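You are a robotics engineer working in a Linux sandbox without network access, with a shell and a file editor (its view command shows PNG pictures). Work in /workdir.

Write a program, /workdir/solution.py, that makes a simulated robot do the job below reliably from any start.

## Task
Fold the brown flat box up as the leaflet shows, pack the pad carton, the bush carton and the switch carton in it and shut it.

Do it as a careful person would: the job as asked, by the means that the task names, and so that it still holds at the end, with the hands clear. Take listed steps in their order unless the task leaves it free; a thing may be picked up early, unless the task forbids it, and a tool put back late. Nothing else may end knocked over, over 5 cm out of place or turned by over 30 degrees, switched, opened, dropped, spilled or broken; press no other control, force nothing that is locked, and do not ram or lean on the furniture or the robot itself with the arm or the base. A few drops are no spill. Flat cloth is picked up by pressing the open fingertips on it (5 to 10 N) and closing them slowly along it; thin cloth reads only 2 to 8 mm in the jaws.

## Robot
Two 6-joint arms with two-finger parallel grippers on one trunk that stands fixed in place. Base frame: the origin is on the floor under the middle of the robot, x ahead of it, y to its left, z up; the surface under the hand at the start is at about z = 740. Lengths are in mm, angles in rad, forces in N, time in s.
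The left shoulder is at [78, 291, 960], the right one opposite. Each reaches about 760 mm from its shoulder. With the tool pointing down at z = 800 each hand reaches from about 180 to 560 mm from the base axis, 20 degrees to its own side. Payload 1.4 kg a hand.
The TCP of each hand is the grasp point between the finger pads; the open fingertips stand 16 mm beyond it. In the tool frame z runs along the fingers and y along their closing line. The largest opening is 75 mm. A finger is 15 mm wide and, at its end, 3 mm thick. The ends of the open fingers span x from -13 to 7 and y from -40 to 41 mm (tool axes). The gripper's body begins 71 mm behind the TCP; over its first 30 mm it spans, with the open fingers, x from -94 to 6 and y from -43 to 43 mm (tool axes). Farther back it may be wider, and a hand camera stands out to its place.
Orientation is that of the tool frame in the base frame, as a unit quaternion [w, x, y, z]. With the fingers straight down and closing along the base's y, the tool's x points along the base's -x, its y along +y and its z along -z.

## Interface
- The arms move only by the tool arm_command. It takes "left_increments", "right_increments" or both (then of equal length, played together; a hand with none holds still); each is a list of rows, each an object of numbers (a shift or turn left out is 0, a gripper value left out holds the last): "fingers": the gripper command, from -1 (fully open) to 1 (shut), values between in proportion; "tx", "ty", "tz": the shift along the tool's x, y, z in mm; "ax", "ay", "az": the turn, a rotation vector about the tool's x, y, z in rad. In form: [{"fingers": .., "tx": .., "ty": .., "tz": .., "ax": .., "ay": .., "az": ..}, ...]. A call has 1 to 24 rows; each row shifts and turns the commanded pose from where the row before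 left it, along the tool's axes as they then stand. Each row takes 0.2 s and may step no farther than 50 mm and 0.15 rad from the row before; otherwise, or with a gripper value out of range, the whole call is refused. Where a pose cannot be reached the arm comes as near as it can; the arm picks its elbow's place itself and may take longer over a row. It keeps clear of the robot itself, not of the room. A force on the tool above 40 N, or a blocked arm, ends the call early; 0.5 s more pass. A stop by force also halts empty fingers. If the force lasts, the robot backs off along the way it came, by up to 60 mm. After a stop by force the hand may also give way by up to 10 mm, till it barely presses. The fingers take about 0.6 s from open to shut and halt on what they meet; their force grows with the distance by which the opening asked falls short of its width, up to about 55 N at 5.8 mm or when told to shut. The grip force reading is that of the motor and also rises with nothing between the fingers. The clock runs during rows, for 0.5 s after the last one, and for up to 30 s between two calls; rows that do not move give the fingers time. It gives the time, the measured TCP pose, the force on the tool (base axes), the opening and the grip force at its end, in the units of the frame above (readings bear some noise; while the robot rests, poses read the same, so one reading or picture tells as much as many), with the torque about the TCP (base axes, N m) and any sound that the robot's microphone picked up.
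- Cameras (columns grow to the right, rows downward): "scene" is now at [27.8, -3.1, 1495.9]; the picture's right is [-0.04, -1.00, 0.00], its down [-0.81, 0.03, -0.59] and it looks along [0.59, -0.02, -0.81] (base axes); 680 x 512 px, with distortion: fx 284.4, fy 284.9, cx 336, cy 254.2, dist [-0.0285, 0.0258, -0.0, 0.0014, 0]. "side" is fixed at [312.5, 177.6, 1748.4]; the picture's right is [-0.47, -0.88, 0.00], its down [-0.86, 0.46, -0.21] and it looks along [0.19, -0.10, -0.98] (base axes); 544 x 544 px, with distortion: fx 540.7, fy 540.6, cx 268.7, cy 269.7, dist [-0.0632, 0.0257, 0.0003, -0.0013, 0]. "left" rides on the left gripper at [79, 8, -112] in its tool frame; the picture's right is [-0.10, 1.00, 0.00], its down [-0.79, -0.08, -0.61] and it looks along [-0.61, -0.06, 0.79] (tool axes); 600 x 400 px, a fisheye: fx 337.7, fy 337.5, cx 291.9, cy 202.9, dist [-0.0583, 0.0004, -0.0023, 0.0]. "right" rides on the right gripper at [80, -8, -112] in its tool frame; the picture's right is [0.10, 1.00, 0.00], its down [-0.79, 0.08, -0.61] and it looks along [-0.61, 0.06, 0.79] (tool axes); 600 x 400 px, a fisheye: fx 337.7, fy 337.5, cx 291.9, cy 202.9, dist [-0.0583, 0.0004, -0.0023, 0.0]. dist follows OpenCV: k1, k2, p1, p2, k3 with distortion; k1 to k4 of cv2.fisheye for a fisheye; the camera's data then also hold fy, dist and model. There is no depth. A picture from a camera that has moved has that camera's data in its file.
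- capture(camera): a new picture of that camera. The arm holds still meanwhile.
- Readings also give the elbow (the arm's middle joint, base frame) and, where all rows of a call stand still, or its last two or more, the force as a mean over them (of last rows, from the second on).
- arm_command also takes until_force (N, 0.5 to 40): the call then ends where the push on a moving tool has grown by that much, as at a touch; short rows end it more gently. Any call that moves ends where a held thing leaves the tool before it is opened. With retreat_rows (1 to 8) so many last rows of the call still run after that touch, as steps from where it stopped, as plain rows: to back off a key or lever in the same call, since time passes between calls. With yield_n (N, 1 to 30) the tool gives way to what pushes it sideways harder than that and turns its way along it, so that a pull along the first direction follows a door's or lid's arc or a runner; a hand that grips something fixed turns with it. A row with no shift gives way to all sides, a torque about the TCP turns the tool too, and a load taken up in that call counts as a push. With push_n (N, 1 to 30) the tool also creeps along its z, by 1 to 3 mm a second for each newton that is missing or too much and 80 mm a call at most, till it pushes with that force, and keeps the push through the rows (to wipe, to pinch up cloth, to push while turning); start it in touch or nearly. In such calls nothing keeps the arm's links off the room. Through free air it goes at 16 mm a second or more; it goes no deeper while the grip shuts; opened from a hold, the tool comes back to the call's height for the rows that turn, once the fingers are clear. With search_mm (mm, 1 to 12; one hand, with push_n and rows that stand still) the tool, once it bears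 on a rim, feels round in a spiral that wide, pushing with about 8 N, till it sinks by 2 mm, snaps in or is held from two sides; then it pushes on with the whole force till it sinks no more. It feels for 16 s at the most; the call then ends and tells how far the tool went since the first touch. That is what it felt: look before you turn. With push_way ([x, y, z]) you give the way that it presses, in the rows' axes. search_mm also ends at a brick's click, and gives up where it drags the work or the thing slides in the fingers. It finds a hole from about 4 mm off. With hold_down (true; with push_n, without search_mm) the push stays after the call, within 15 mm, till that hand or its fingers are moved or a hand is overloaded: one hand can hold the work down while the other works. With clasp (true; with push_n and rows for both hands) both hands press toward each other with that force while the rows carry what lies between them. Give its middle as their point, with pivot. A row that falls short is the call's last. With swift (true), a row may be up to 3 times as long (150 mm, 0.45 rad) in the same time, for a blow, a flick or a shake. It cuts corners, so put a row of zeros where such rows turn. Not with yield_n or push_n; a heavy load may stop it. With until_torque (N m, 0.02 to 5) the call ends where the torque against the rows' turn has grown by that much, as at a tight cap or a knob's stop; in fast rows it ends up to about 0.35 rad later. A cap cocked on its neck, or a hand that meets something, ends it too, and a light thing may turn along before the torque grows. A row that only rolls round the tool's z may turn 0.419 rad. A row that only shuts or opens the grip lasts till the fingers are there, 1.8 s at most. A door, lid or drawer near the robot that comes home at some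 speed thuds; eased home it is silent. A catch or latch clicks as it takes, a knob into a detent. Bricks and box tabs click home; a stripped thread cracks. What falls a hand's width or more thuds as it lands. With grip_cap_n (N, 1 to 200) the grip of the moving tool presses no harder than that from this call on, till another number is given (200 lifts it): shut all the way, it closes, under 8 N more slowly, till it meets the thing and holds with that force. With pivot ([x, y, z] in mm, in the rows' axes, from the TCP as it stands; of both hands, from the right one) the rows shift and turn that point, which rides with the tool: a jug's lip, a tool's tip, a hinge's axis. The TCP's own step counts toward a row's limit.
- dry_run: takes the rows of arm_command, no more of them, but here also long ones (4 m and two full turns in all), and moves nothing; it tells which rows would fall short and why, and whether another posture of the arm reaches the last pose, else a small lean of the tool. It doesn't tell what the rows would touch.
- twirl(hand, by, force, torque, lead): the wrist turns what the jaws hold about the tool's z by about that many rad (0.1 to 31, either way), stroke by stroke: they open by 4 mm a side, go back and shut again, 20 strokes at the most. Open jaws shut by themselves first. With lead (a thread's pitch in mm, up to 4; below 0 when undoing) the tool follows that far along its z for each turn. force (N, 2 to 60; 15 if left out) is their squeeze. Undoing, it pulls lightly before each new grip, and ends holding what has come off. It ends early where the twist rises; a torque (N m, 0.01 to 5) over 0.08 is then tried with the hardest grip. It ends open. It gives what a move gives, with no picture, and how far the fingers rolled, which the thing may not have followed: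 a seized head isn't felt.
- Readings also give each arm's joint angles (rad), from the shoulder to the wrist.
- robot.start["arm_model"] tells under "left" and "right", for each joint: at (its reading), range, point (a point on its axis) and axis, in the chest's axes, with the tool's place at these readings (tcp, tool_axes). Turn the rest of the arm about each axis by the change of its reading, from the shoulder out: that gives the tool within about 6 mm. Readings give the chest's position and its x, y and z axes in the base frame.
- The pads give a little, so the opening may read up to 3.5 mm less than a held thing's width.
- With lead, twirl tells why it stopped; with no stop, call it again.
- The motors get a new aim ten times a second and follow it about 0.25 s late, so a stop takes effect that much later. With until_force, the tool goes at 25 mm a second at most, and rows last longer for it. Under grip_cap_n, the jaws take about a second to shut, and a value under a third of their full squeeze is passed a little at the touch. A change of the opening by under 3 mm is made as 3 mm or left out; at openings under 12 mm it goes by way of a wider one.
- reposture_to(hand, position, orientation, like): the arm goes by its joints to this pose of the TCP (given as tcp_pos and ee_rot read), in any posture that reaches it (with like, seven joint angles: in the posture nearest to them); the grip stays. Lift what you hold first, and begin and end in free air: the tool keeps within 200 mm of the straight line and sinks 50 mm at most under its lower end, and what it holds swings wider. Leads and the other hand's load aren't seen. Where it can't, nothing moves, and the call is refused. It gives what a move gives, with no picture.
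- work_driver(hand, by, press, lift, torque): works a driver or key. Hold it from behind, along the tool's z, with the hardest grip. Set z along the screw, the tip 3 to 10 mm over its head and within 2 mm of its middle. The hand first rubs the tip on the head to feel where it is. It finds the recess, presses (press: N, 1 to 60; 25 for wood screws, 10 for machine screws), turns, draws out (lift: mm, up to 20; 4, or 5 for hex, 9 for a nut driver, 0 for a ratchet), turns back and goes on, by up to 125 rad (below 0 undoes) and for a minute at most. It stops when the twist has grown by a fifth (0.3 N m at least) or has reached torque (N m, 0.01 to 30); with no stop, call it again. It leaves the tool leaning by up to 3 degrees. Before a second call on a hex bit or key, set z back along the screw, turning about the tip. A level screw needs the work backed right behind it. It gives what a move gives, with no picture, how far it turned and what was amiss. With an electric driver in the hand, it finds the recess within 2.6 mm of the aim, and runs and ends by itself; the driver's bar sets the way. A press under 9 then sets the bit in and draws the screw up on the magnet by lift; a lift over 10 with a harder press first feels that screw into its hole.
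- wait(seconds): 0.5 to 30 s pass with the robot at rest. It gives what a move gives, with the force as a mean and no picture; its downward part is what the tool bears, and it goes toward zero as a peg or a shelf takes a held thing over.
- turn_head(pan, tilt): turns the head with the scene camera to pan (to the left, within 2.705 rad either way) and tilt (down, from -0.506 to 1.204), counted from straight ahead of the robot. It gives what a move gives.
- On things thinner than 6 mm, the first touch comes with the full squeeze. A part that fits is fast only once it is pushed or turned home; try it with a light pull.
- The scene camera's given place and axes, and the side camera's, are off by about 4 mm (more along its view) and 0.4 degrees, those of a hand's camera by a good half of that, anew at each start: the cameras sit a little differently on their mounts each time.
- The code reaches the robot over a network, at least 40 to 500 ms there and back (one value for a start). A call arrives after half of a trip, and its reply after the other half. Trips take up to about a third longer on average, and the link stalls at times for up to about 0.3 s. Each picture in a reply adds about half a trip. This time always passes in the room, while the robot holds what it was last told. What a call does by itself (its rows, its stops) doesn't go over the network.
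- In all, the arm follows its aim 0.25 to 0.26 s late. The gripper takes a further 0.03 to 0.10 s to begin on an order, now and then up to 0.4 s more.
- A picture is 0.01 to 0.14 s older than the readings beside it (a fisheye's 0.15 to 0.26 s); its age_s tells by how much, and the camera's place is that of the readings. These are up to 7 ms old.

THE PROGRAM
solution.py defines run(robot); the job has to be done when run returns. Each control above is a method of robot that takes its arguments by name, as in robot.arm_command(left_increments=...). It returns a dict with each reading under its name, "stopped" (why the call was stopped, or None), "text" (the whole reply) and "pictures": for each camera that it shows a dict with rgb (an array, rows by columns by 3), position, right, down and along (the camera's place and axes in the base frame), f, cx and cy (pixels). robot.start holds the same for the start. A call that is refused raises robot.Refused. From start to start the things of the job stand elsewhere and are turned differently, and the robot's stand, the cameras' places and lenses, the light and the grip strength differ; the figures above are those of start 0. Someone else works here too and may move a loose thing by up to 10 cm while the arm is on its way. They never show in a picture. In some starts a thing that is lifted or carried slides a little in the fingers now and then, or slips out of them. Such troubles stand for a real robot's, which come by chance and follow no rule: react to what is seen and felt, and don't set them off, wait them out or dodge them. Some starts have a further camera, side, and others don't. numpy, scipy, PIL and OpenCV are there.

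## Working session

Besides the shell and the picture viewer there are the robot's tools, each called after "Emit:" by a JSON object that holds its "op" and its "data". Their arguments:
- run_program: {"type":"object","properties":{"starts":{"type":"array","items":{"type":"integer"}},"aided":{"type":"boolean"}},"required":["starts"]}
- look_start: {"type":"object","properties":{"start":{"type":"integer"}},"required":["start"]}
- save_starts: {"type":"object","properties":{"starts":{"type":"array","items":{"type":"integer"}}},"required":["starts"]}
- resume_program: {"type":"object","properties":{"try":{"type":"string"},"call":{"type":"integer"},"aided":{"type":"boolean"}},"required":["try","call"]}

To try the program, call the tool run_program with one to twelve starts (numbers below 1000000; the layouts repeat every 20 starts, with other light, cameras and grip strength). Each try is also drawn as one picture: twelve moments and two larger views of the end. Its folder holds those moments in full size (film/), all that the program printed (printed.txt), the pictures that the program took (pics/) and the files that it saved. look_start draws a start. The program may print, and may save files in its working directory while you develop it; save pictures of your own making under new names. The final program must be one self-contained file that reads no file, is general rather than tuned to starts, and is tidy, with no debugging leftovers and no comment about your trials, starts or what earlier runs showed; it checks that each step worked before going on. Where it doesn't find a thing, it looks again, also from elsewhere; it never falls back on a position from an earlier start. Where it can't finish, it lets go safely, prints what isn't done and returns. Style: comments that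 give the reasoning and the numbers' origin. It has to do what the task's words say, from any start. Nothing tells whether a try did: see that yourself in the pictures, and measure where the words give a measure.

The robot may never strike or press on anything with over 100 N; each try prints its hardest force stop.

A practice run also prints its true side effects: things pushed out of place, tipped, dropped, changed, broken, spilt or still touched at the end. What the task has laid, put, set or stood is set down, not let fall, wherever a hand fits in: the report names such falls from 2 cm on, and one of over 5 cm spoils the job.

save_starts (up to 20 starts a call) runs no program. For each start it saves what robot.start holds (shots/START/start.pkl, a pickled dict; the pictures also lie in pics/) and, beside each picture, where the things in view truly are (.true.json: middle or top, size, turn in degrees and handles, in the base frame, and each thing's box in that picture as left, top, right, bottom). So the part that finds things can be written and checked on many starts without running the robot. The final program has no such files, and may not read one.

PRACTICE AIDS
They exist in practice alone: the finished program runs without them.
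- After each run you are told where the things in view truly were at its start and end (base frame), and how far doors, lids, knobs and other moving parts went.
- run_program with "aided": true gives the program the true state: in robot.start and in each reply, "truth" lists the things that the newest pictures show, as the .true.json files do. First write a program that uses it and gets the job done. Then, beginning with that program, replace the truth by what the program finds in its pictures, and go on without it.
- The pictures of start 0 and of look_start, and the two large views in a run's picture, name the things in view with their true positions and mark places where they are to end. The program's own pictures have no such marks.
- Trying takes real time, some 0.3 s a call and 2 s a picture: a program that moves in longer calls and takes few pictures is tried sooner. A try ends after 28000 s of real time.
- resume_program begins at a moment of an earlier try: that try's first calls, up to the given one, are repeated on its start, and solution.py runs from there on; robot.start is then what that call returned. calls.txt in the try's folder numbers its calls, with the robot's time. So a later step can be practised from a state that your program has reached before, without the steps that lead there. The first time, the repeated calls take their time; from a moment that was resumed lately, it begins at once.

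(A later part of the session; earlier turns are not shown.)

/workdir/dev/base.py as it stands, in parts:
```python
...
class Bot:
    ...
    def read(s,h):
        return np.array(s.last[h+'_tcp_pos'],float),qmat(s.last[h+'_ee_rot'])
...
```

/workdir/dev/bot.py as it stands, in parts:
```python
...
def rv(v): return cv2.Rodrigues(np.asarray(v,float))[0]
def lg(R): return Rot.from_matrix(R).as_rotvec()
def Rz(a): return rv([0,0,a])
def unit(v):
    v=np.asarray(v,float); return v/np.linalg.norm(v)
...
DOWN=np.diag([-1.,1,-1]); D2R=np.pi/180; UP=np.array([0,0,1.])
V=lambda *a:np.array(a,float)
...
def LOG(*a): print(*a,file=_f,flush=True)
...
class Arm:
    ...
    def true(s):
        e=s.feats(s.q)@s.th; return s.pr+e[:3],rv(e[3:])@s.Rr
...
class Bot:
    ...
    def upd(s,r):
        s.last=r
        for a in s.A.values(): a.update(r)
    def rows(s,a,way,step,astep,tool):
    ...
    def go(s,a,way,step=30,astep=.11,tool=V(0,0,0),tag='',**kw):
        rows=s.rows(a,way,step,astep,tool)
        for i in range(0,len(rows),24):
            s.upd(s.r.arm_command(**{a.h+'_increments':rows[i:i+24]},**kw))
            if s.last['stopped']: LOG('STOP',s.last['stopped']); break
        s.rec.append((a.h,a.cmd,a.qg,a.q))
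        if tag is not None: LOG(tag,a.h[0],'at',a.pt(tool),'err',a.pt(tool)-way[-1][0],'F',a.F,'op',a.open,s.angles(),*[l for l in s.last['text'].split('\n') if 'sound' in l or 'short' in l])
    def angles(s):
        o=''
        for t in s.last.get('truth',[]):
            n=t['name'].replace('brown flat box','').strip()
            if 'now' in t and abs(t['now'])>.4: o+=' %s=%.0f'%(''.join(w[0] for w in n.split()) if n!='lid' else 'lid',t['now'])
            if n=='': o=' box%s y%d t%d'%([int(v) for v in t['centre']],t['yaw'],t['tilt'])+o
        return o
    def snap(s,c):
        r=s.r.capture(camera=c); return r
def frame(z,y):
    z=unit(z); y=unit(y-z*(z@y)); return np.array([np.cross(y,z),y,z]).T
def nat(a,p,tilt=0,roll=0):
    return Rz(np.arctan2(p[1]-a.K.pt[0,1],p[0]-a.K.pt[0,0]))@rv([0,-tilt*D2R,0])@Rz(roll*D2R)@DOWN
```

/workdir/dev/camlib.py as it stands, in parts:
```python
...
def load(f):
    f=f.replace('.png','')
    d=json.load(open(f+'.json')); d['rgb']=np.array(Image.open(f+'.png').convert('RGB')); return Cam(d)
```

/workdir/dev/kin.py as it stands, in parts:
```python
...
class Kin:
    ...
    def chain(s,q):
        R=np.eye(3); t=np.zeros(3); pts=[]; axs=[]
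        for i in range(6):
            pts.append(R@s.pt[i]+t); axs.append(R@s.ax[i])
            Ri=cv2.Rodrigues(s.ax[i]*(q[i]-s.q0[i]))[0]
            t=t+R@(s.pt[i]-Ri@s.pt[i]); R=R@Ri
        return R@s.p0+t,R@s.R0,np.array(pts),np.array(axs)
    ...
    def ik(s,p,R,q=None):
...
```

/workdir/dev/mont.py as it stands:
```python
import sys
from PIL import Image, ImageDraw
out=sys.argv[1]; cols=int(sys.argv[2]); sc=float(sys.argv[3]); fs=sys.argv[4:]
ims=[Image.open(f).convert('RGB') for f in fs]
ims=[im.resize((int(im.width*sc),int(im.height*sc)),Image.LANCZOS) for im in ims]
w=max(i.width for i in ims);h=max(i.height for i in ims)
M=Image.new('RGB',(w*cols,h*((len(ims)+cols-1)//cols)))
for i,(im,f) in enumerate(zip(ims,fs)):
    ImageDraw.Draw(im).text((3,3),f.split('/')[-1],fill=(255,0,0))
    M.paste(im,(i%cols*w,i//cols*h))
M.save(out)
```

```bash
cd /workdir; R=$(ls -d runs/* | tail -1); cat $R/log.txt
```

```text
hold l at [ 301.3 -127.5  740.3] err [ 2.  -3.3 40.3] F [-3.6  8.1 17. ] op 0.0  box[297, -17, 741] y-178 t0
--- 10
down r at [ 311.9 -322.7  741.9] err [ 5.1 -2.6  4.9] F [-0.7  0.1  3.3] op 75.0  box[297, -17, 741] y-178 t0
in290 r at [ 310.8 -316.   742.1] err [  4.6 -11.9   3.1] F [ 2.1 -2.2  3.1] op 75.0  box[297, -17, 741] y-178 t0
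in275 r at [ 311.1 -311.9  742. ] err [  5.5 -22.8   3. ] F [ 2.2 -6.   0.3] op 75.0  box[297, -17, 741] y-178 t0
up6 r at [ 310.5 -311.7  743.3] err [  4.8 -22.6  -2.7] F [ 1.1 -6.1 -1.3] op 75.0  box[297, -17, 741] y-178 t0 lid=1
up10 r at [ 310.2 -311.7  747.7] err [  4.6 -22.6  -2.3] F [ 1.8 -6.2 -1. ] op 75.0  box[297, -17, 741] y-178 t0 lid=2
up14 r at [ 310.  -311.8  752. ] err [  4.4 -22.7  -2. ] F [ 2.1 -5.  -2.1] op 75.0  box[297, -17, 741] y-178 t0 lid=3
up18 r at [ 309.7 -311.8  754.4] err [  4.  -22.7  -3.6] F [ 0.6 -5.  -2.2] op 75.0  box[297, -17, 741] y-178 t0 lid=4
up24 r at [ 309.6 -311.3  759.6] err [  3.9 -22.2  -4.4] F [-0.1 -4.3 -1.1] op 75.0  box[297, -17, 741] y-178 t0 lid=6
up30 r at [ 309.5 -310.6  764.9] err [  3.9 -21.5  -5.1] F [ 2.3 -3.3 -0.8] op 75.0  box[297, -17, 741] y-178 t0 lf=1 lid=8
out r at [ 305.2 -333.7  768.5] err [-2.2  0.4 -1.5] F [-1.   0.7 -0.1] op 75.0  box[297, -17, 741] y-178 t0 lf=1
--- 25
down r at [ 311.3 -321.4  743.1] err [ 4.4 -1.3  6.1] F [-0.5 -1.3  5.1] op 74.9  box[297, -17, 741] y-178 t0 lf=1
in290 r at [ 311.7 -319.6  743.1] err [  5.5 -15.5   4.1] F [ 1.5 -6.2  7.7] op 75.0  box[297, -17, 741] y-178 t0 lf=1
in275 r at [ 312.7 -312.7  742.9] err [  7.  -23.6   3.9] F [ 0.9 -6.6  6.2] op 75.0  box[297, -17, 741] y-178 t0 lf=1
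up6 r at [ 311.7 -312.3  742.8] err [  6.1 -23.2  -3.2] F [ 1.5 -7.2  1.2] op 75.0  box[297, -17, 741] y-178 t0 lf=1
up10 r at [ 311.3 -312.3  743.1] err [  5.7 -23.2  -6.9] F [ 0.7 -6.9 -1.6] op 75.0  box[297, -17, 741] y-178 t0 lf=1
up14 r at [ 311.  -312.   746.9] err [  5.3 -22.9  -7.1] F [ 1.6 -6.5 -2.1] op 75.0  box[297, -17, 741] y-178 t0 lf=1 lid=1
up18 r at [ 311.  -312.1  751.7] err [  5.3 -23.   -6.3] F [ 1.  -5.5 -1.2] op 75.0  box[297, -17, 741] y-178 t0 lf=1 lid=3
up24 r at [ 311.2 -311.5  756.4] err [  5.5 -22.4  -7.6] F [ 0.6 -6.1 -0.9] op 75.0  box[297, -17, 741] y-178 t0 lf=1 lid=4
up30 r at [ 311.  -311.1  761.9] err [  5.4 -22.   -8.1] F [-0.4 -5.5 -0.8] op 75.0  box[297, -17, 741] y-178 t0 lf=1 lid=6
out r at [ 306.5 -333.5  769.3] err [-0.9  0.6 -0.7] F [-1.5  1.1  0.5] op 75.0  box[297, -18, 741] y-178 t0 lf=1
--- 55
down r at [ 304.1 -317.3  751.1] err [-2.7  2.8 14.1] F [-2.6  1.   8.1] op 74.6  box[297, -18, 741] y-178 t0 lf=1
in290 r at [ 311.  -306.9  749.2] err [ 4.7 -2.8 10.2] F [ 0.  -1.9  7.4] op 74.6  box[297, -18, 741] y-178 t0 lf=1
in275 r at [ 314.1 -295.3  747.9] err [ 8.5 -6.2  8.9] F [-0.2 -5.   7.7] op 74.6  box[297, -18, 741] y-178 t0
up6 r at [ 313.6 -293.7  748.4] err [ 7.9 -4.6  2.4] F [ 1.2 -2.9  2.2] op 74.9  box[297, -18, 741] y-178 t0
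up10 r at [ 311.1 -290.   749.2] err [ 5.4 -0.9 -0.8] F [ 1.3 -1.3  0.3] op 74.9  box[297, -18, 741] y-178 t0
up14 r at [ 309.2 -289.4  749.7] err [ 3.6 -0.3 -4.3] F [ 0.8 -1.5 -1. ] op 74.9  box[297, -18, 741] y-178 t0
up18 r at [ 307.5 -288.8  753.4] err [ 1.8  0.3 -4.6] F [ 2.1 -2.1 -0.9] op 75.0  box[297, -18, 741] y-178 t0
up24 r at [ 307.2 -289.   759.6] err [ 1.6  0.1 -4.4] F [ 2.1 -2.3 -1. ] op 75.0  box[297, -18, 741] y-178 t0
up30 r at [ 306.3 -288.3  765.3] err [ 0.6  0.8 -4.7] F [ 1.  -1.5 -1.8] op 75.0  box[297, -18, 741] y-178 t0
out r at [ 308.8 -331.7  770.4] err [1.4 2.3 0.4] F [-0.6  0.6  0.7] op 75.0  box[297, -18, 741] y-178 t0
```

```bash
cd /workdir; cat > dev/e4.py <<'E'
exec(open('/workdir/dev/bot.py').read())
def run(robot):
    b=Bot(robot); L,R=b.L,b.R
    for h,th in pickle.load(open('/workdir/dev/cal4.pkl','rb')).items(): b.A[h].th=th; b.A[h].goal=b.A[h].true()
    tb=V(295.1,-14.3,740); Rb=Rz(182.2*D2R); W=lambda x,y,z:tb+Rb@V(x,y,z)
    TIP=V(0,0,15)
    b.go(R,[([300,-420,950],DOWN)],tag=None); b.go(L,[([300,420,950],DOWN)],tag=None); b.snap('side')
    Rh=nat(R,W(30,40,0),30)
    b.go(R,[(W(30,60,100),Rh,1),(W(30,40,20),Rh)],tool=TIP,tag=None)
    b.go(R,[(W(30,40,-25),Rh)],tool=TIP,step=5,tag='hold')
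    out=-Rb[:,0]; al=5*D2R
    Rs=frame(-out*np.sin(al)-UP*np.cos(al),V(1,0,0)); T=V(0,37.5,15)
    S=lambda r,z:W(-101.5-r,-55,z)
    A=lambda th,r=42:S(r*np.cos(th*D2R)+2*np.sin(th*D2R),1.5+r*np.sin(th*D2R)-2*np.cos(th*D2R))
    b.go(L,[(S(59,90),Rs,-1),(S(59,15),Rs)],tool=T,tag=None)
    b.go(L,[(S(59,-4),Rs)],tool=T,step=5,tag='down')
    b.go(L,[(S(28,-1),Rs)],tool=T,step=5,tag='in')
    for r,z in ((28,10),(27,17),(24,24),(21,30),(15,33),(10,35)): b.go(L,[(S(r,z),Rs)],tool=T,step=3,tag='up')
    prev=80
    for th in (80,100,120,140,160):
        b.go(L,[(A(t),Rs) for t in range(prev,th+1,5)],tool=T,step=5,tag='push%d'%th)
        b.go(L,[(A(t),Rs) for t in range(th,max(th-65,40),-8)],tool=T,step=8,tag='back')
        b.upd(robot.wait(seconds=10)); LOG(b.angles())
        prev=max(th-60,50)
    b.snap('left')
E
cp dev/e4.py solution.py
```

```text
(no output)
```

Emit:
{"op": "run_program", "data": {"starts": [4], "aided": true}}

```text
start 4: the program ran to its end; ended at 112 s after 30 calls; force stops 0; side effects: kit box is still touched; picture: runs/010_start4/film.png
truly, at the start (base frame, mm): brown flat box middle [295.0, -14.0, 741.0], turned -178.0 degrees; pad carton middle [271.0, 326.0, 748.0], turned 116.0 degrees; brown flat box inside top [295.0, -16.0, 743.0], turned -178.0 degrees; bush carton middle [503.0, -250.0, 750.0], turned -6.0 degrees; switch carton middle [396.0, -402.0, 751.0], turned 65.0 degrees; brown flat box front wall middle [291.0, 83.0, 741.0], turned to -0.0 degrees (shut 90.0, open 0.0); brown flat box wall top middle [290.0, 112.0, 741.0], turned to -0.0 degrees (shut 90.0, open 0.0); brown flat box left lid wing middle [419.0, -202.0, 741.0], turned to 0.0 degrees (shut 90.0, open 0.0); brown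 flat box inner wall middle [289.0, 140.0, 741.0], turned to -0.0 degrees (shut 90.0, open 0.0); brown flat box lid middle [303.0, -203.0, 741.0], turned to 0.0 degrees (shut 90.0, open 0.0); brown flat box left front ear middle [418.0, 89.0, 741.0], turned to -0.0 degrees (shut 90.0, open 0.0); brown flat box left back ear middle [426.0, -106.0, 741.0], turned to 0.0 degrees (shut 90.0, open 0.0); brown flat box back wall middle [299.0, -111.0, 741.0], turned to -0.0 degrees (shut 90.0, open 0.0); brown flat box lid flap middle [306.0, -291.0, 741.0], turned to 0.0 degrees (shut 90.0, open 0.0); brown flat box left side middle [422.0, -9.0, 741.0], turned to 0.0 degrees (shut 90.0, open 0.0); brown flat box right front ear middle [164.0, 78.0, 741.0], turned to -0.0 degrees (shut 90.0, open 0.0)
truly, at the end (base frame, mm): brown flat box middle [300.0, -4.0, 741.0], turned -177.0 degrees; pad carton middle [271.0, 326.0, 748.0], turned 116.0 degrees; brown flat box inside top [300.0, -6.0, 743.0], turned -177.0 degrees; bush carton middle [503.0, -250.0, 750.0], turned -6.0 degrees; switch carton middle [396.0, -402.0, 751.0], turned 65.0 degrees; brown flat box back wall middle [305.0, -101.0, 741.0], turned to 0.0 degrees (shut 90.0, open 0.0); brown flat box left side middle [427.0, 2.0, 742.0], turned to 0.3 degrees (shut 90.0, open 0.0); brown flat box left front ear middle [422.0, 100.0, 742.0], turned to -0.0 degrees (shut 90.0, open 0.0); brown flat box right side middle [173.0, -10.0, 742.0], turned to 0.1 degrees (shut 90.0, open 0.0); brown flat box right back ear middle [178.0, -107.0, 742.0], turned to 0.1 degrees (shut 90.0, open 0.0); brown flat box front wall middle [295.0, 93.0, 742.0], turned to 0.0 degrees (shut 90.0, open 0.0); brown flat box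 wall top middle [294.0, 122.0, 742.0], turned to -0.0 degrees (shut 90.0, open 0.0); brown flat box inner wall middle [292.0, 150.0, 742.0], turned to -0.0 degrees (shut 90.0, open 0.0); brown flat box lid middle [309.0, -193.0, 742.0], turned to -0.0 degrees (shut 90.0, open 0.0); brown flat box left back ear middle [432.0, -94.0, 742.0], turned to 0.0 degrees (shut 90.0, open 0.0); brown flat box right front ear middle [168.0, 87.0, 742.0], turned to 0.0 degrees (shut 90.0, open 0.0)
truly, parts that move: brown flat box front wall turns from 90 (shut) to 0 (open) degrees: -0 at the start, -0 to -0 on the way, 0 at the end; brown flat box wall top turns from 90 (shut) to 0 (open) degrees: -0 at the start, -0 to -0 on the way, -0 at the end; brown flat box left lid wing turns from 90 (shut) to 0 (open) degrees: 0 at the start, 0 to 0 on the way, 0 at the end; brown flat box inner wall turns from 90 (shut) to 0 (open) degrees: -0 at the start, -0 to -0 on the way, -0 at the end; brown flat box lid turns from 90 (shut) to 0 (open) degrees: 0 at the start, 0 to 0 on the way, -0 at the end; brown flat box left front ear turns from 90 (shut) to 0 (open) degrees: -0 at the start, -0 to -0 on the way, -0 at the end; brown flat box left back ear turns from 90 (shut) to 0 (open) degrees: 0 at the start, 0 to 0 on the way, 0 at the end; brown flat box back wall turns from 90 (shut) to 0 (open) degrees: -0 at the start, -0 to 0.1 on the way, 0 at the end
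```

```bash
cd /workdir; R=$(ls -d runs/* | tail -1); cat $R/log.txt
```

```text
hold r at [274.9 -48.  746.4] err [ 8.2  7.5 31.4] F [-2.1 -3.8 10.7] op 0.0  box[300, -8, 741] y-178 t0 right hand out of reach, approached as far as the arm can: row 6 (row 6: the arm would meet the robot's body; short by 3.0 mm and 0.0 rad)
down l at [456.   46.8 743.7] err [ 2.7 -0.   7.7] F [-1.   0.5  0.8] op 75.0  box[301, -8, 741] y-178 t0
in l at [447.   46.6 741.2] err [24.6  0.9  2.2] F [ 7.3 -0.7  0.2] op 75.0  box[301, -8, 741] y-178 t0 ls=2
up l at [446.5  47.3 743.8] err [24.1  1.7 -6.2] F [ 5.   0.6 -3. ] op 75.0  box[300, -8, 741] y-178 t0 ls=4
up l at [425.7  46.9 750.6] err [ 4.3  1.3 -6.4] F [ 3.9 -2.7 -1.2] op 75.0  box[299, -7, 741] y-177 t0
up l at [421.8  47.8 757.4] err [ 3.4  2.3 -6.6] F [ 1.3 -2.3 -0.6] op 75.0  box[300, -6, 741] y-177 t0
up l at [419.1  47.1 764.2] err [ 3.7  1.7 -5.8] F [ 1.9 -1.7 -0.6] op 75.0  box[300, -6, 741] y-177 t0
up l at [411.7  48.4 767.8] err [ 2.3  3.3 -5.2] F [ 0.8 -0.5 -1. ] op 75.0  box[300, -6, 741] y-177 t0
up l at [408.9  48.6 768.5] err [ 4.5  3.7 -6.5] F [ 4.2 -2.1 -0.5] op 74.9  box[300, -6, 741] y-177 t0
push80 l at [408.9  49.7 769.9] err [  5.2   4.8 -12.6] F [ 4.4 -1.3 -3. ] op 74.9  box[300, -6, 741] y-177 t0
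back l at [424.7  45.4 775.6] err [ 0.8 -0.3  4.2] F [-1.5  1.1  0.5] op 75.0  box[301, -5, 741] y-177 t0
 box[301, -5, 741] y-177 t0
push100 l at [413.7  52.3 777.4] err [24.6  7.9 -5.8] F [ 9.5 -2.9 -3.3] op 74.6  box[301, -5, 741] y-177 t0
back l at [426.3  45.5 772.6] err [ 0.3 -0.3  3.4] F [-2.5  1.4  0.8] op 75.0  box[301, -5, 741] y-177 t0
 box[301, -5, 741] y-177 t0
push120 l at [410.2  53.2 776.8] err [35.1  9.4 -2.1] F [11.9  1.1 -1. ] op 74.2  box[301, -5, 741] y-177 t0
back l at [418.7  46.9 776.3] err [-0.9  1.4  1.1] F [-3.1  2.6  0. ] op 75.0  box[301, -4, 741] y-177 t0
 box[301, -4, 741] y-177 t0
push140 l at [415.1  47.8 783.6] err [51.5  4.5 13.6] F [10.   5.4  3.6] op 73.9  box[301, -4, 741] y-177 t0
back l at [418.   47.4 784.3] err [11.5  2.4  2.5] F [-1.1  2.8 -1.1] op 74.9  box[300, -4, 741] y-177 t0
 box[300, -4, 741] y-177 t0
push160 l at [414.9  42.7 781.8] err [59.2 -0.3 24. ] F [12.4  5.8  7.3] op 73.9  box[300, -4, 741] y-177 t0
back l at [417.3  47.1 785.7] err [25.3  2.6  2.2] F [ 2.3  2.  -2.6] op 74.6  box[300, -4, 741] y-177 t0
 box[300, -4, 741] y-177 t0
```

```bash
cd /workdir; python3 -c "import mujoco" ; pip list 2>/dev/null | head -30; cat > dev/e5.py <<'E'
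exec(open('/workdir/dev/bot.py').read())
def run(robot):
    b=Bot(robot); L,R=b.L,b.R
    b.go(R,[([300,-420,950],DOWN)],tag=None)
    out=[]
    def dry(a,p,Rm):
        p0,R0=a.cmd; rows=[]
        for pp in (p+[60,0,0],p):
            t=R0.T@(pp-p0); o=lg(R0.T@Rm); rows.append(dict(zip('tx ty tz ax ay az'.split(),map(float,[*t,*o])))); p0,R0=pp,Rm
        r=robot.dry_run(**{a.h+'_increments':rows}); return r['text']
    b.go(L,[([330,60,850],DOWN)],tag=None)
    for z in (760,820,880):
      for tilt,roll in ((0,0),(0,60),(0,-70),(30,0),(30,-80),(30,80),(50,-80)):
        lo,hi=100,400
        for i in range(6):
            x=(lo+hi)/2; p=V(x,60,z); Rm=nat(L,V(250,60,0),tilt,roll); t=dry(L,p,Rm)
            out.append((p,Rm,t))
            if 'body' in t: lo=x
            else: hi=x
        LOG(z,tilt,roll,hi,out[-1][2][:100] if 'body' not in out[-1][2] else '')
    pickle.dump(out,open('dry.pkl','wb'))
    b.go(L,[([330,150,830],nat(L,V(330,150,0),0,-75))],tag=None); b.snap('left')
    b.go(L,[([300,100,790],rv([0,-.1,0])@Rz(-2.4)@DOWN)],tag=None); b.snap('left')
E
cp dev/e5.py solution.py
```

```text
(no output)
```

Emit:
{"op": "run_program", "data": {"starts": [0], "aided": true}}

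```text
start 0: the program ran to its end; ended at 23 s after 132 calls; force stops 0; side effects: none; picture: runs/011_start0/film.png
truly, at the start (base frame, mm): brown flat box middle [474.0, 96.0, 741.0], turned 164.0 degrees; pad carton middle [552.0, 339.0, 748.0], turned -108.0 degrees; brown flat box inside top [473.0, 95.0, 743.0], turned 164.0 degrees; bush carton middle [488.0, -307.0, 750.0], turned 61.0 degrees; switch carton middle [596.0, -232.0, 751.0], turned -68.0 degrees; brown flat box right lid wing middle [309.0, -57.0, 741.0], turned to 0.0 degrees (shut 90.0, open 0.0); brown flat box lid flap middle [398.0, -170.0, 741.0], turned to 0.0 degrees (shut 90.0, open 0.0); brown flat box lid middle [422.0, -86.0, 741.0], turned to -0.0 degrees (shut 90.0, open 0.0); brown flat box right side middle [351.0, 131.0, 741.0], turned to 0.0 degrees (shut 90.0, open 0.0); brown flat box right front ear middle [378.0, 225.0, 741.0], turned to -0.0 degrees (shut 90.0, open 0.0); brown flat box right back ear middle [325.0, 38.0, 741.0], turned to 0.0 degrees (shut 90.0, open 0.0); brown flat box back wall middle [447.0, 3.0, 741.0], turned to -0.0 degrees (shut 90.0, open 0.0); brown flat box left lid wing middle [533.0, -121.0, 741.0], turned to 0.0 degrees (shut 90.0, open 0.0); brown flat box front wall middle [500.0, 190.0, 741.0], turned to -0.0 degrees (shut 90.0, open 0.0); brown flat box wall top middle [508.0, 218.0, 741.0], turned to -0.0 degrees (shut 90.0, open 0.0); brown flat box inner wall middle [516.0, 245.0, 741.0], turned to -0.0 degrees (shut 90.0, open 0.0)
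truly, at the end (base frame, mm): brown flat box middle [474.0, 96.0, 741.0], turned 164.0 degrees; pad carton middle [552.0, 339.0, 748.0], turned -108.0 degrees; brown flat box inside top [473.0, 95.0, 743.0], turned 164.0 degrees; bush carton middle [488.0, -307.0, 750.0], turned 61.0 degrees; switch carton middle [596.0, -232.0, 751.0], turned -68.0 degrees; brown flat box right side middle [351.0, 131.0, 741.0], turned to 0.0 degrees (shut 90.0, open 0.0); brown flat box right back ear middle [325.0, 38.0, 741.0], turned to 0.0 degrees (shut 90.0, open 0.0); brown flat box right front ear middle [378.0, 225.0, 741.0], turned to -0.0 degrees (shut 90.0, open 0.0); brown flat box right lid wing middle [309.0, -57.0, 741.0], turned to 0.0 degrees (shut 90.0, open 0.0); brown flat box back wall middle [447.0, 3.0, 741.0], turned to -0.0 degrees (shut 90.0, open 0.0); brown flat box front wall middle [500.0, 190.0, 741.0], turned to -0.0 degrees (shut 90.0, open 0.0); brown flat box lid middle [422.0, -86.0, 741.0], turned to -0.0 degrees (shut 90.0, open 0.0); brown flat box wall top middle [508.0, 218.0, 741.0], turned to -0.0 degrees (shut 90.0, open 0.0); brown flat box inner wall middle [516.0, 245.0, 741.0], turned to -0.0 degrees (shut 90.0, open 0.0); brown flat box lid flap middle [398.0, -170.0, 741.0], turned to 0.0 degrees (shut 90.0, open 0.0); brown flat box left side middle [596.0, 61.0, 741.0], turned to 0.0 degrees (shut 90.0, open 0.0)
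truly, parts that move: brown flat box right lid wing turns from 90 (shut) to 0 (open) degrees: 0 at the start, 0 to 0 on the way, 0 at the end; brown flat box lid flap turns from 90 (shut) to 0 (open) degrees: 0 at the start, 0 to 0 on the way, 0 at the end; brown flat box lid turns from 90 (shut) to 0 (open) degrees: -0 at the start, -0 to -0 on the way, -0 at the end; brown flat box right side turns from 90 (shut) to 0 (open) degrees: 0 at the start, 0 to 0 on the way, 0 at the end; brown flat box right front ear turns from 90 (shut) to 0 (open) degrees: -0 at the start, -0 to -0 on the way, -0 at the end; brown flat box right back ear turns from 90 (shut) to 0 (open) degrees: 0 at the start, 0 to 0 on the way, 0 at the end; brown flat box back wall turns from 90 (shut) to 0 (open) degrees: -0 at the start, -0 to -0 on the way, -0 at the end; brown flat box left lid wing turns from 90 (shut) to 0 (open) degrees: 0 at the start, 0 to 0 on the way, 0 at the end
```

```bash
cd /workdir; R=$(ls -d runs/* | tail -1); cat $R/log.txt;  python3 dev/mont.py pics/m.png 2 1.3 $(ls $R/pics/*png | tail -2)
```

```text
760 0 0 217.1875 every row is in reach
760 0 60 179.6875 every row is in reach
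760 0 -70 264.0625 every row is in reach
760 30 0 259.375 
760 30 -80 287.5 
760 30 80 296.875 
760 50 -80 296.875 
820 0 0 212.5 
820 0 60 179.6875 every row is in reach
820 0 -70 240.625 
820 30 0 226.5625 every row is in reach
820 30 -80 287.5 
820 30 80 212.5 
820 50 -80 296.875 
880 0 0 109.375 
880 0 60 104.6875 every row is in reach
880 0 -70 118.75 
880 30 0 104.6875 every row is in reach
880 30 -80 203.125 
880 30 80 184.375 
880 50 -80 217.1875 every row is in reach
```

View /workdir/pics/m.png

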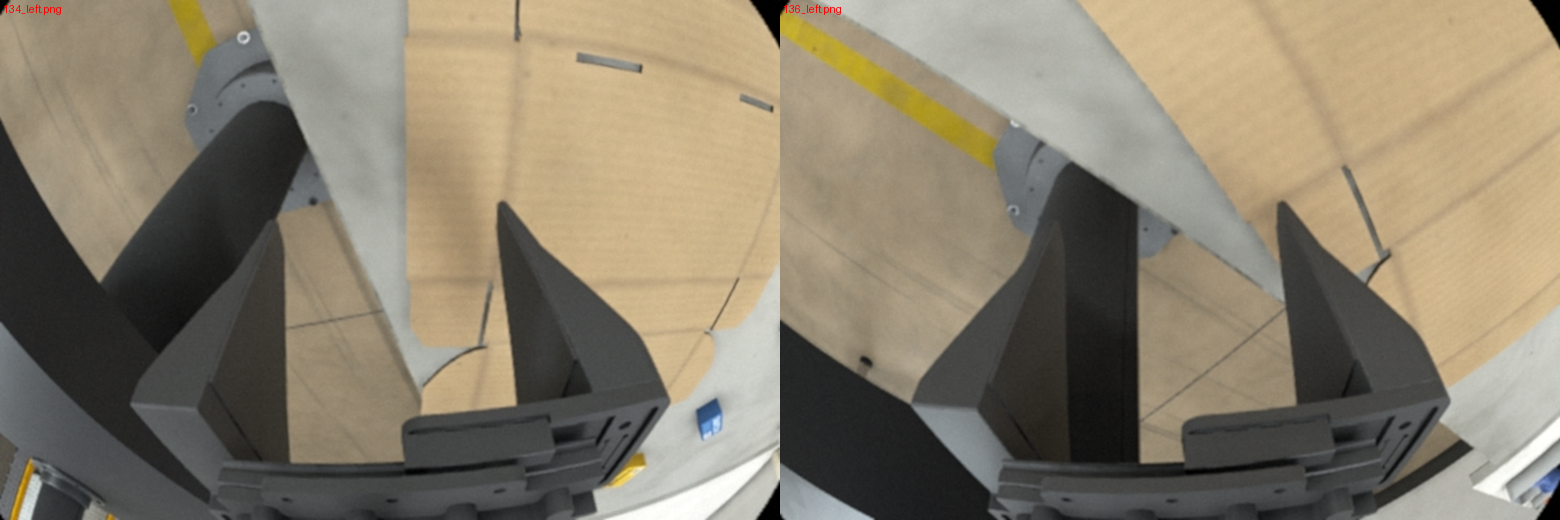

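```bash
cd /workdir
cat > dev/geo.py <<'E'
from scipy.spatial import ConvexHull
def mirror(half): return half+[(-x,y) for x,y in half[::-1]]
def flipx(P): return [(-x,y) for x,y in P]
def flipy(P): return [(x,-y) for x,y in P]
_side=[(101.5,-68),(152.4,-68),(152.4,68),(101.5,68)]
_ear=[(103.5,68),(150.5,68),(150.5,109),(140,127),(103.5,127)]
_wing=[(97,130),(111,139),(121,150),(140,178),(140,233),(97,248)]
# name: parent, hinge point, axis, polygon
PAN={'base':(None,None,None,mirror([(101.5,-71.5),(101.5,71.5)])),
 'rs':('base',(101.5,0),(0,-1),_side),'ls':('base',(-101.5,0),(0,1),flipx(_side)),
 'rbe':('rs',(0,68),(1,0),_ear),'lbe':('ls',(0,68),(1,0),flipx(_ear)),
 'rfe':('rs',(0,-68),(-1,0),flipy(_ear)),'lfe':('ls',(0,-68),(-1,0),flipx(flipy(_ear))),
 'fw':('base',(0,-71.5),(-1,0),mirror([(101.5,-122.5),(101.5,-71.5)])),
 'wt':('fw',(0,-122.5),(-1,0),mirror([(99,-129.8),(99,-122.5)])),
 'iw':('wt',(0,-129.8),(-1,0),mirror([(95,-177.5),(98.5,-129.8)])),
 'bw':('base',(0,71.5),(1,0),mirror([(100.5,71.5),(100.5,122.5)])),
 'lid':('bw',(0,122.5),(1,0),mirror([(97,122.5),(97,255.5)])),
 'rlw':('lid',(97,0),(0,-1),_wing),'llw':('lid',(-97,0),(0,1),flipx(_wing)),
 'lf':('lid',(0,255.5),(1,0),mirror([(92,255.5),(80,298)]))}
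def panel_frames(ang,tb=np.zeros(3),Rb=np.eye(3)):
    F={}
    for n,(par,pt,ax,_) in PAN.items():
        if par is None: F[n]=(tb+Rb@V(0,0,1.5),Rb); continue
        t,R=F[par]; Q=rv(V(*ax,0)*ang.get(n,0)*D2R); c=V(*pt,0)
        F[n]=(t+R@(c-Q@c),R@Q)
    return F
class Hull:
    def __init__(s,pts,name='',step=5):
        s.v=np.array(pts,float); h=ConvexHull(s.v); s.eq=np.unique(h.equations.round(4),axis=0); s.tri=h.simplices; s.name=name
        E={}
        for t,e in zip(h.simplices,h.equations.round(3)):
            for i in range(3): E.setdefault(tuple(sorted((t[i],t[i-1]))),[]).append(tuple(e))
        s.edges=[k for k,v in E.items() if v[0]!=v[1]]
        s.pts=np.vstack([np.linspace(s.v[a],s.v[b],2+int(np.linalg.norm(s.v[a]-s.v[b])/step)) for a,b in s.edges])
        s.c=s.v.mean(0); s.r=np.linalg.norm(s.v-s.c,axis=1).max()
    def sd(s,P): return (P@s.eq[:,:3].T+s.eq[:,3]).max(1)
def cuboid(x,y,z,name='',step=8): return Hull([(a,b,c) for a in x for b in y for c in z],name,step)
PH={n:Hull([(x,y,z) for x,y in p[3] for z in(-1.5,1.5)],n) for n,p in PAN.items()}
def _fing(s):
    f=lambda pts,n:Hull([(x,s*y,z) for x,z,t in pts for y in(0,t)],n+'+-'[s<0],3 if n=='tip' else 6)
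    return [f([(6.5,15,2),(-5,15,2),(6.5,-14,7),(-28,-14,4)],'tip'),f([(6.5,-14,7),(-28,-14,4),(-50,-35,6),(6.5,-52,23),(6.5,-64,24),(-50,-64,24),(-50,-52,20)],'mid'),f([(-50,-35,6),(-50,-52,20),(-50,-66,24),(-96,-66,24),(-96,-55,22)],'tail')]
FING={1:_fing(1),-1:_fing(-1)}
def _cyl(x,r,z,n): return Hull([(x+r*np.cos(a),r*np.sin(a),k) for a in np.arange(10)*np.pi/5 for k in z],n,15)
BODY=[cuboid((-96,7),(-43,43),(-86,-56),'body'),_cyl(-44,31,(-175,-86),'motor'),cuboid((-100,-70),(-15,15),(-105,-86),'gear'),cuboid((-15,70),(-7,7),(-113,-101),'stalk'),cuboid((62,100),(-24,24),(-135,-97),'cam')]
_ball=lambda r,n:Hull([r*unit(v) for v in np.array(np.meshgrid(*[[-1,0,1]]*3)).reshape(3,-1).T if v.any()],n,25)
BALL={r:_ball(r,'arm') for r in(36,42)}
def hand_parts(p,R,op,K=None,q=None):
    o=[(h,p,R) for h in BODY]
    for s in(1,-1): o+=[(h,p+R[:,1]*s*op/2,R) for h in FING[s]]
    if K is not None:
        _,_,pts,axs=K.chain(q); I=np.eye(3); w=pts[4]-axs[4]*((pts[4]-pts[3])@axs[4])
        o+=[(BALL[36],w,I),(BALL[36],w+unit(pts[4]-w)*35,I),(BALL[42],pts[3],I)]+[(BALL[42],pts[3]+(pts[2]-pts[3])*k,I) for k in(.2,.4,.6,.8,1)]
    return o
def box_parts(ang,tb=np.zeros(3),Rb=np.eye(3)): return [(PH[n],t,R) for n,(t,R) in panel_frames(ang,tb,Rb).items()]
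PLATE=[(cuboid((0,150),(-420,420),(855,885),'plate',10),np.zeros(3),np.eye(3))]
def gaps(A,B,lim=40):
    out=[]
    for h,p,R in A:
        for g,t,Q in B:
            if np.linalg.norm(p+R@h.c-t-Q@g.c)>h.r+g.r+lim: continue
            d=min(g.sd((h.pts@R.T+p-t)@Q).min(),h.sd((g.pts@Q.T+t-p)@R).min())
            if d<lim: out.append((round(float(d),1),h.name,g.name))
    return sorted(out)
def gap(A,B,lim=40):
    g=gaps(A,B,lim); return g[0] if g else (lim,'','')
def lowest(A): return min(((h.v@R.T+p)[:,2].min(),h.name) for h,p,R in A)
def render(groups,eye,at,size=(500,400),scale=1.):
    z=unit(np.array(at,float)-eye); x=unit(np.cross(z,UP) if abs(z[2])<.99 else V(0,-1,0)); y=np.cross(z,x); M=np.array([x,y,z])
    w,hh=size; im=np.full((hh,w,3),235,'u1'); zb=np.full((hh,w),1e9)
    for parts,col in groups:
        for h,p,R in parts:
            P=(h.v@R.T+p-at)@M.T; uv=P[:,:2]*scale+[w/2,hh/2]
            for t in h.tri:
                n=np.cross(P[t[1]]-P[t[0]],P[t[2]]-P[t[0]]); 
                if abs(n[2])<1e-6: continue
                n=unit(n)*-np.sign(n[2]); a=np.maximum(uv[t].min(0).astype(int),0); b=np.minimum(uv[t].max(0).astype(int)+2,[w,hh])
                if (b<=a).any(): continue
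                m=np.zeros((b[1]-a[1],b[0]-a[0]),'u1'); cv2.fillConvexPoly(m,((uv[t]-a)*16).astype('i4'),1,8,4)
                X,Y=np.meshgrid((np.arange(a[0],b[0])-w/2)/scale,(np.arange(a[1],b[1])-hh/2)/scale)
                d=np.clip(P[t[0],2]-(n[0]*(X-P[t[0],0])+n[1]*(Y-P[t[0],1]))/n[2],P[t,2].min(),P[t,2].max())
                sub=zb[a[1]:b[1],a[0]:b[0]]; k=(m>0)&(d<sub); sub[k]=d[k]
                im[a[1]:b[1],a[0]:b[0]][k]=np.array(col)*(.6+.4*(n@unit([-.4,-.6,-.7])))
    e=(np.abs(np.diff(zb,axis=0,prepend=zb[:1]))>5)|(np.abs(np.diff(zb,axis=1,prepend=zb[:,:1]))>5); im[e]=20
    return im
E
cat > dev/off.py <<'E'
import os; os.chdir('/tmp')
exec(open('/workdir/dev/bot.py').read()); exec(open('/workdir/dev/geo.py').read()); os.chdir('/workdir')
from PIL import Image
ST=pickle.load(open('shots/4/start.pkl','rb')); AR={h:Arm(ST,h) for h in('left','right')}; L,R=AR['left'],AR['right']
def hand(a,p,Rm,op,tool=V(0,0,15)):
    p=p-Rm@tool; q,m=a.K.ik(p,Rm); return hand_parts(p,Rm,op,a.K,q),m
E
cat > dev/t.py <<'E'
exec(open('/workdir/dev/off.py').read())
D=pickle.load(open('runs/011_start0/dry.pkl','rb'))
for z0,z1 in((855,885),(865,885),(875,895),(845,875),(860,880),(870,880)):
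    P=[(cuboid((0,150),(-420,420),(z0,z1),'plate',10),np.zeros(3),np.eye(3))]
    r=[(gap(hand(L,p,Rm,75,V(0,0,0))[0],P,60),'body' in t,t) for p,Rm,t in D]
    print(z0,z1,'bad',sorted([g for g,b,t in r if b])[-4:],'ok',sorted([g for g,b,t in r if 'every' in t])[:4])
E
python3 dev/t.py
```

```text
855 885 bad [(11.7, 'body', 'plate'), (13.7, 'gear', 'plate'), (16.7, 'body', 'plate'), (16.9, 'gear', 'plate')] ok [(-14.7, 'tip+', 'plate'), (-14.7, 'tip+', 'plate'), (-14.7, 'tip+', 'plate'), (-14.7, 'tip+', 'plate')]
865 885 bad [(17.2, 'cam', 'plate'), (17.8, 'gear', 'plate'), (19.0, 'body', 'plate'), (19.0, 'body', 'plate')] ok [(-14.5, 'cam', 'plate'), (-13.1, 'cam', 'plate'), (-10.0, 'tail-', 'plate'), (-9.9, 'mid-', 'plate')]
875 895 bad [(22.0, 'cam', 'plate'), (22.6, 'cam', 'plate'), (25.7, 'gear', 'plate'), (29.0, 'body', 'plate')] ok [(-14.8, 'cam', 'plate'), (-13.8, 'cam', 'plate'), (-13.1, 'arm', 'plate'), (-10.5, 'arm', 'plate')]
845 875 bad [(11.7, 'body', 'plate'), (14.2, 'gear', 'plate'), (16.7, 'body', 'plate'), (17.3, 'gear', 'plate')] ok [(-14.8, 'cam', 'plate'), (-14.4, 'cam', 'plate'), (-14.0, 'stalk', 'plate'), (-14.0, 'stalk', 'plate')]
860 880 bad [(14.0, 'body', 'plate'), (14.2, 'gear', 'plate'), (16.7, 'body', 'plate'), (16.7, 'gear', 'plate')] ok [(-18.9, 'cam', 'plate'), (-16.3, 'cam', 'plate'), (-9.7, 'tip+', 'plate'), (-9.7, 'tip+', 'plate')]
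870 880 bad [(20.1, 'cam', 'plate'), (20.6, 'arm', 'plate'), (24.0, 'body', 'plate'), (24.0, 'body', 'plate')] ok [(-18.9, 'cam', 'plate'), (-16.3, 'cam', 'plate'), (-9.5, 'mid-', 'plate'), (-8.8, 'mid-', 'plate')]
```

```bash
cd /workdir; cat > dev/t.py <<'E'
exec(open('/workdir/dev/off.py').read())
D=pickle.load(open('runs/011_start0/dry.pkl','rb'))
H=[(hand(L,p,Rm,75,V(0,0,0))[0],t) for p,Rm,t in D if 'body' in t or 'every' in t]
for cam in (1,0):
  PT=[(np.vstack([h.pts@R.T+p for h,p,R in A if cam or h.name not in('cam','stalk')]),'body' in t) for A,t in H]
  res=[]
  for xe in range(140,175,5):
    for z1 in range(820,880,5):
      for z0 in range(z1-60,z1,10):
        g=np.array([np.linalg.norm(np.maximum(np.stack([P[:,0]-xe,np.maximum(P[:,2]-z1,z0-P[:,2])]),0),axis=0).min() for P,b in PT]); bad=np.array([b for P,b in PT])
        e=min(((np.maximum(g[bad]-m,0)).sum()+np.maximum(m-g[~bad],0).sum(),m) for m in range(2,30,2)); res.append((round(e[0],1),e[1],xe,z0,z1))
  print(cam,sorted(res)[:6])
E
python3 dev/t.py
```

```text
1 [(np.float64(42.9), 2, 160, 800, 860), (np.float64(42.9), 2, 160, 810, 860), (np.float64(42.9), 2, 160, 820, 860), (np.float64(52.1), 2, 160, 805, 855), (np.float64(52.1), 2, 160, 815, 855), (np.float64(52.9), 2, 160, 795, 855)]
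0 [(np.float64(233.1), 2, 170, 800, 860), (np.float64(233.1), 2, 170, 810, 860), (np.float64(238.8), 14, 150, 810, 850), (np.float64(239.9), 2, 170, 820, 860), (np.float64(240.0), 2, 165, 800, 860), (np.float64(240.0), 2, 165, 810, 860)]
```

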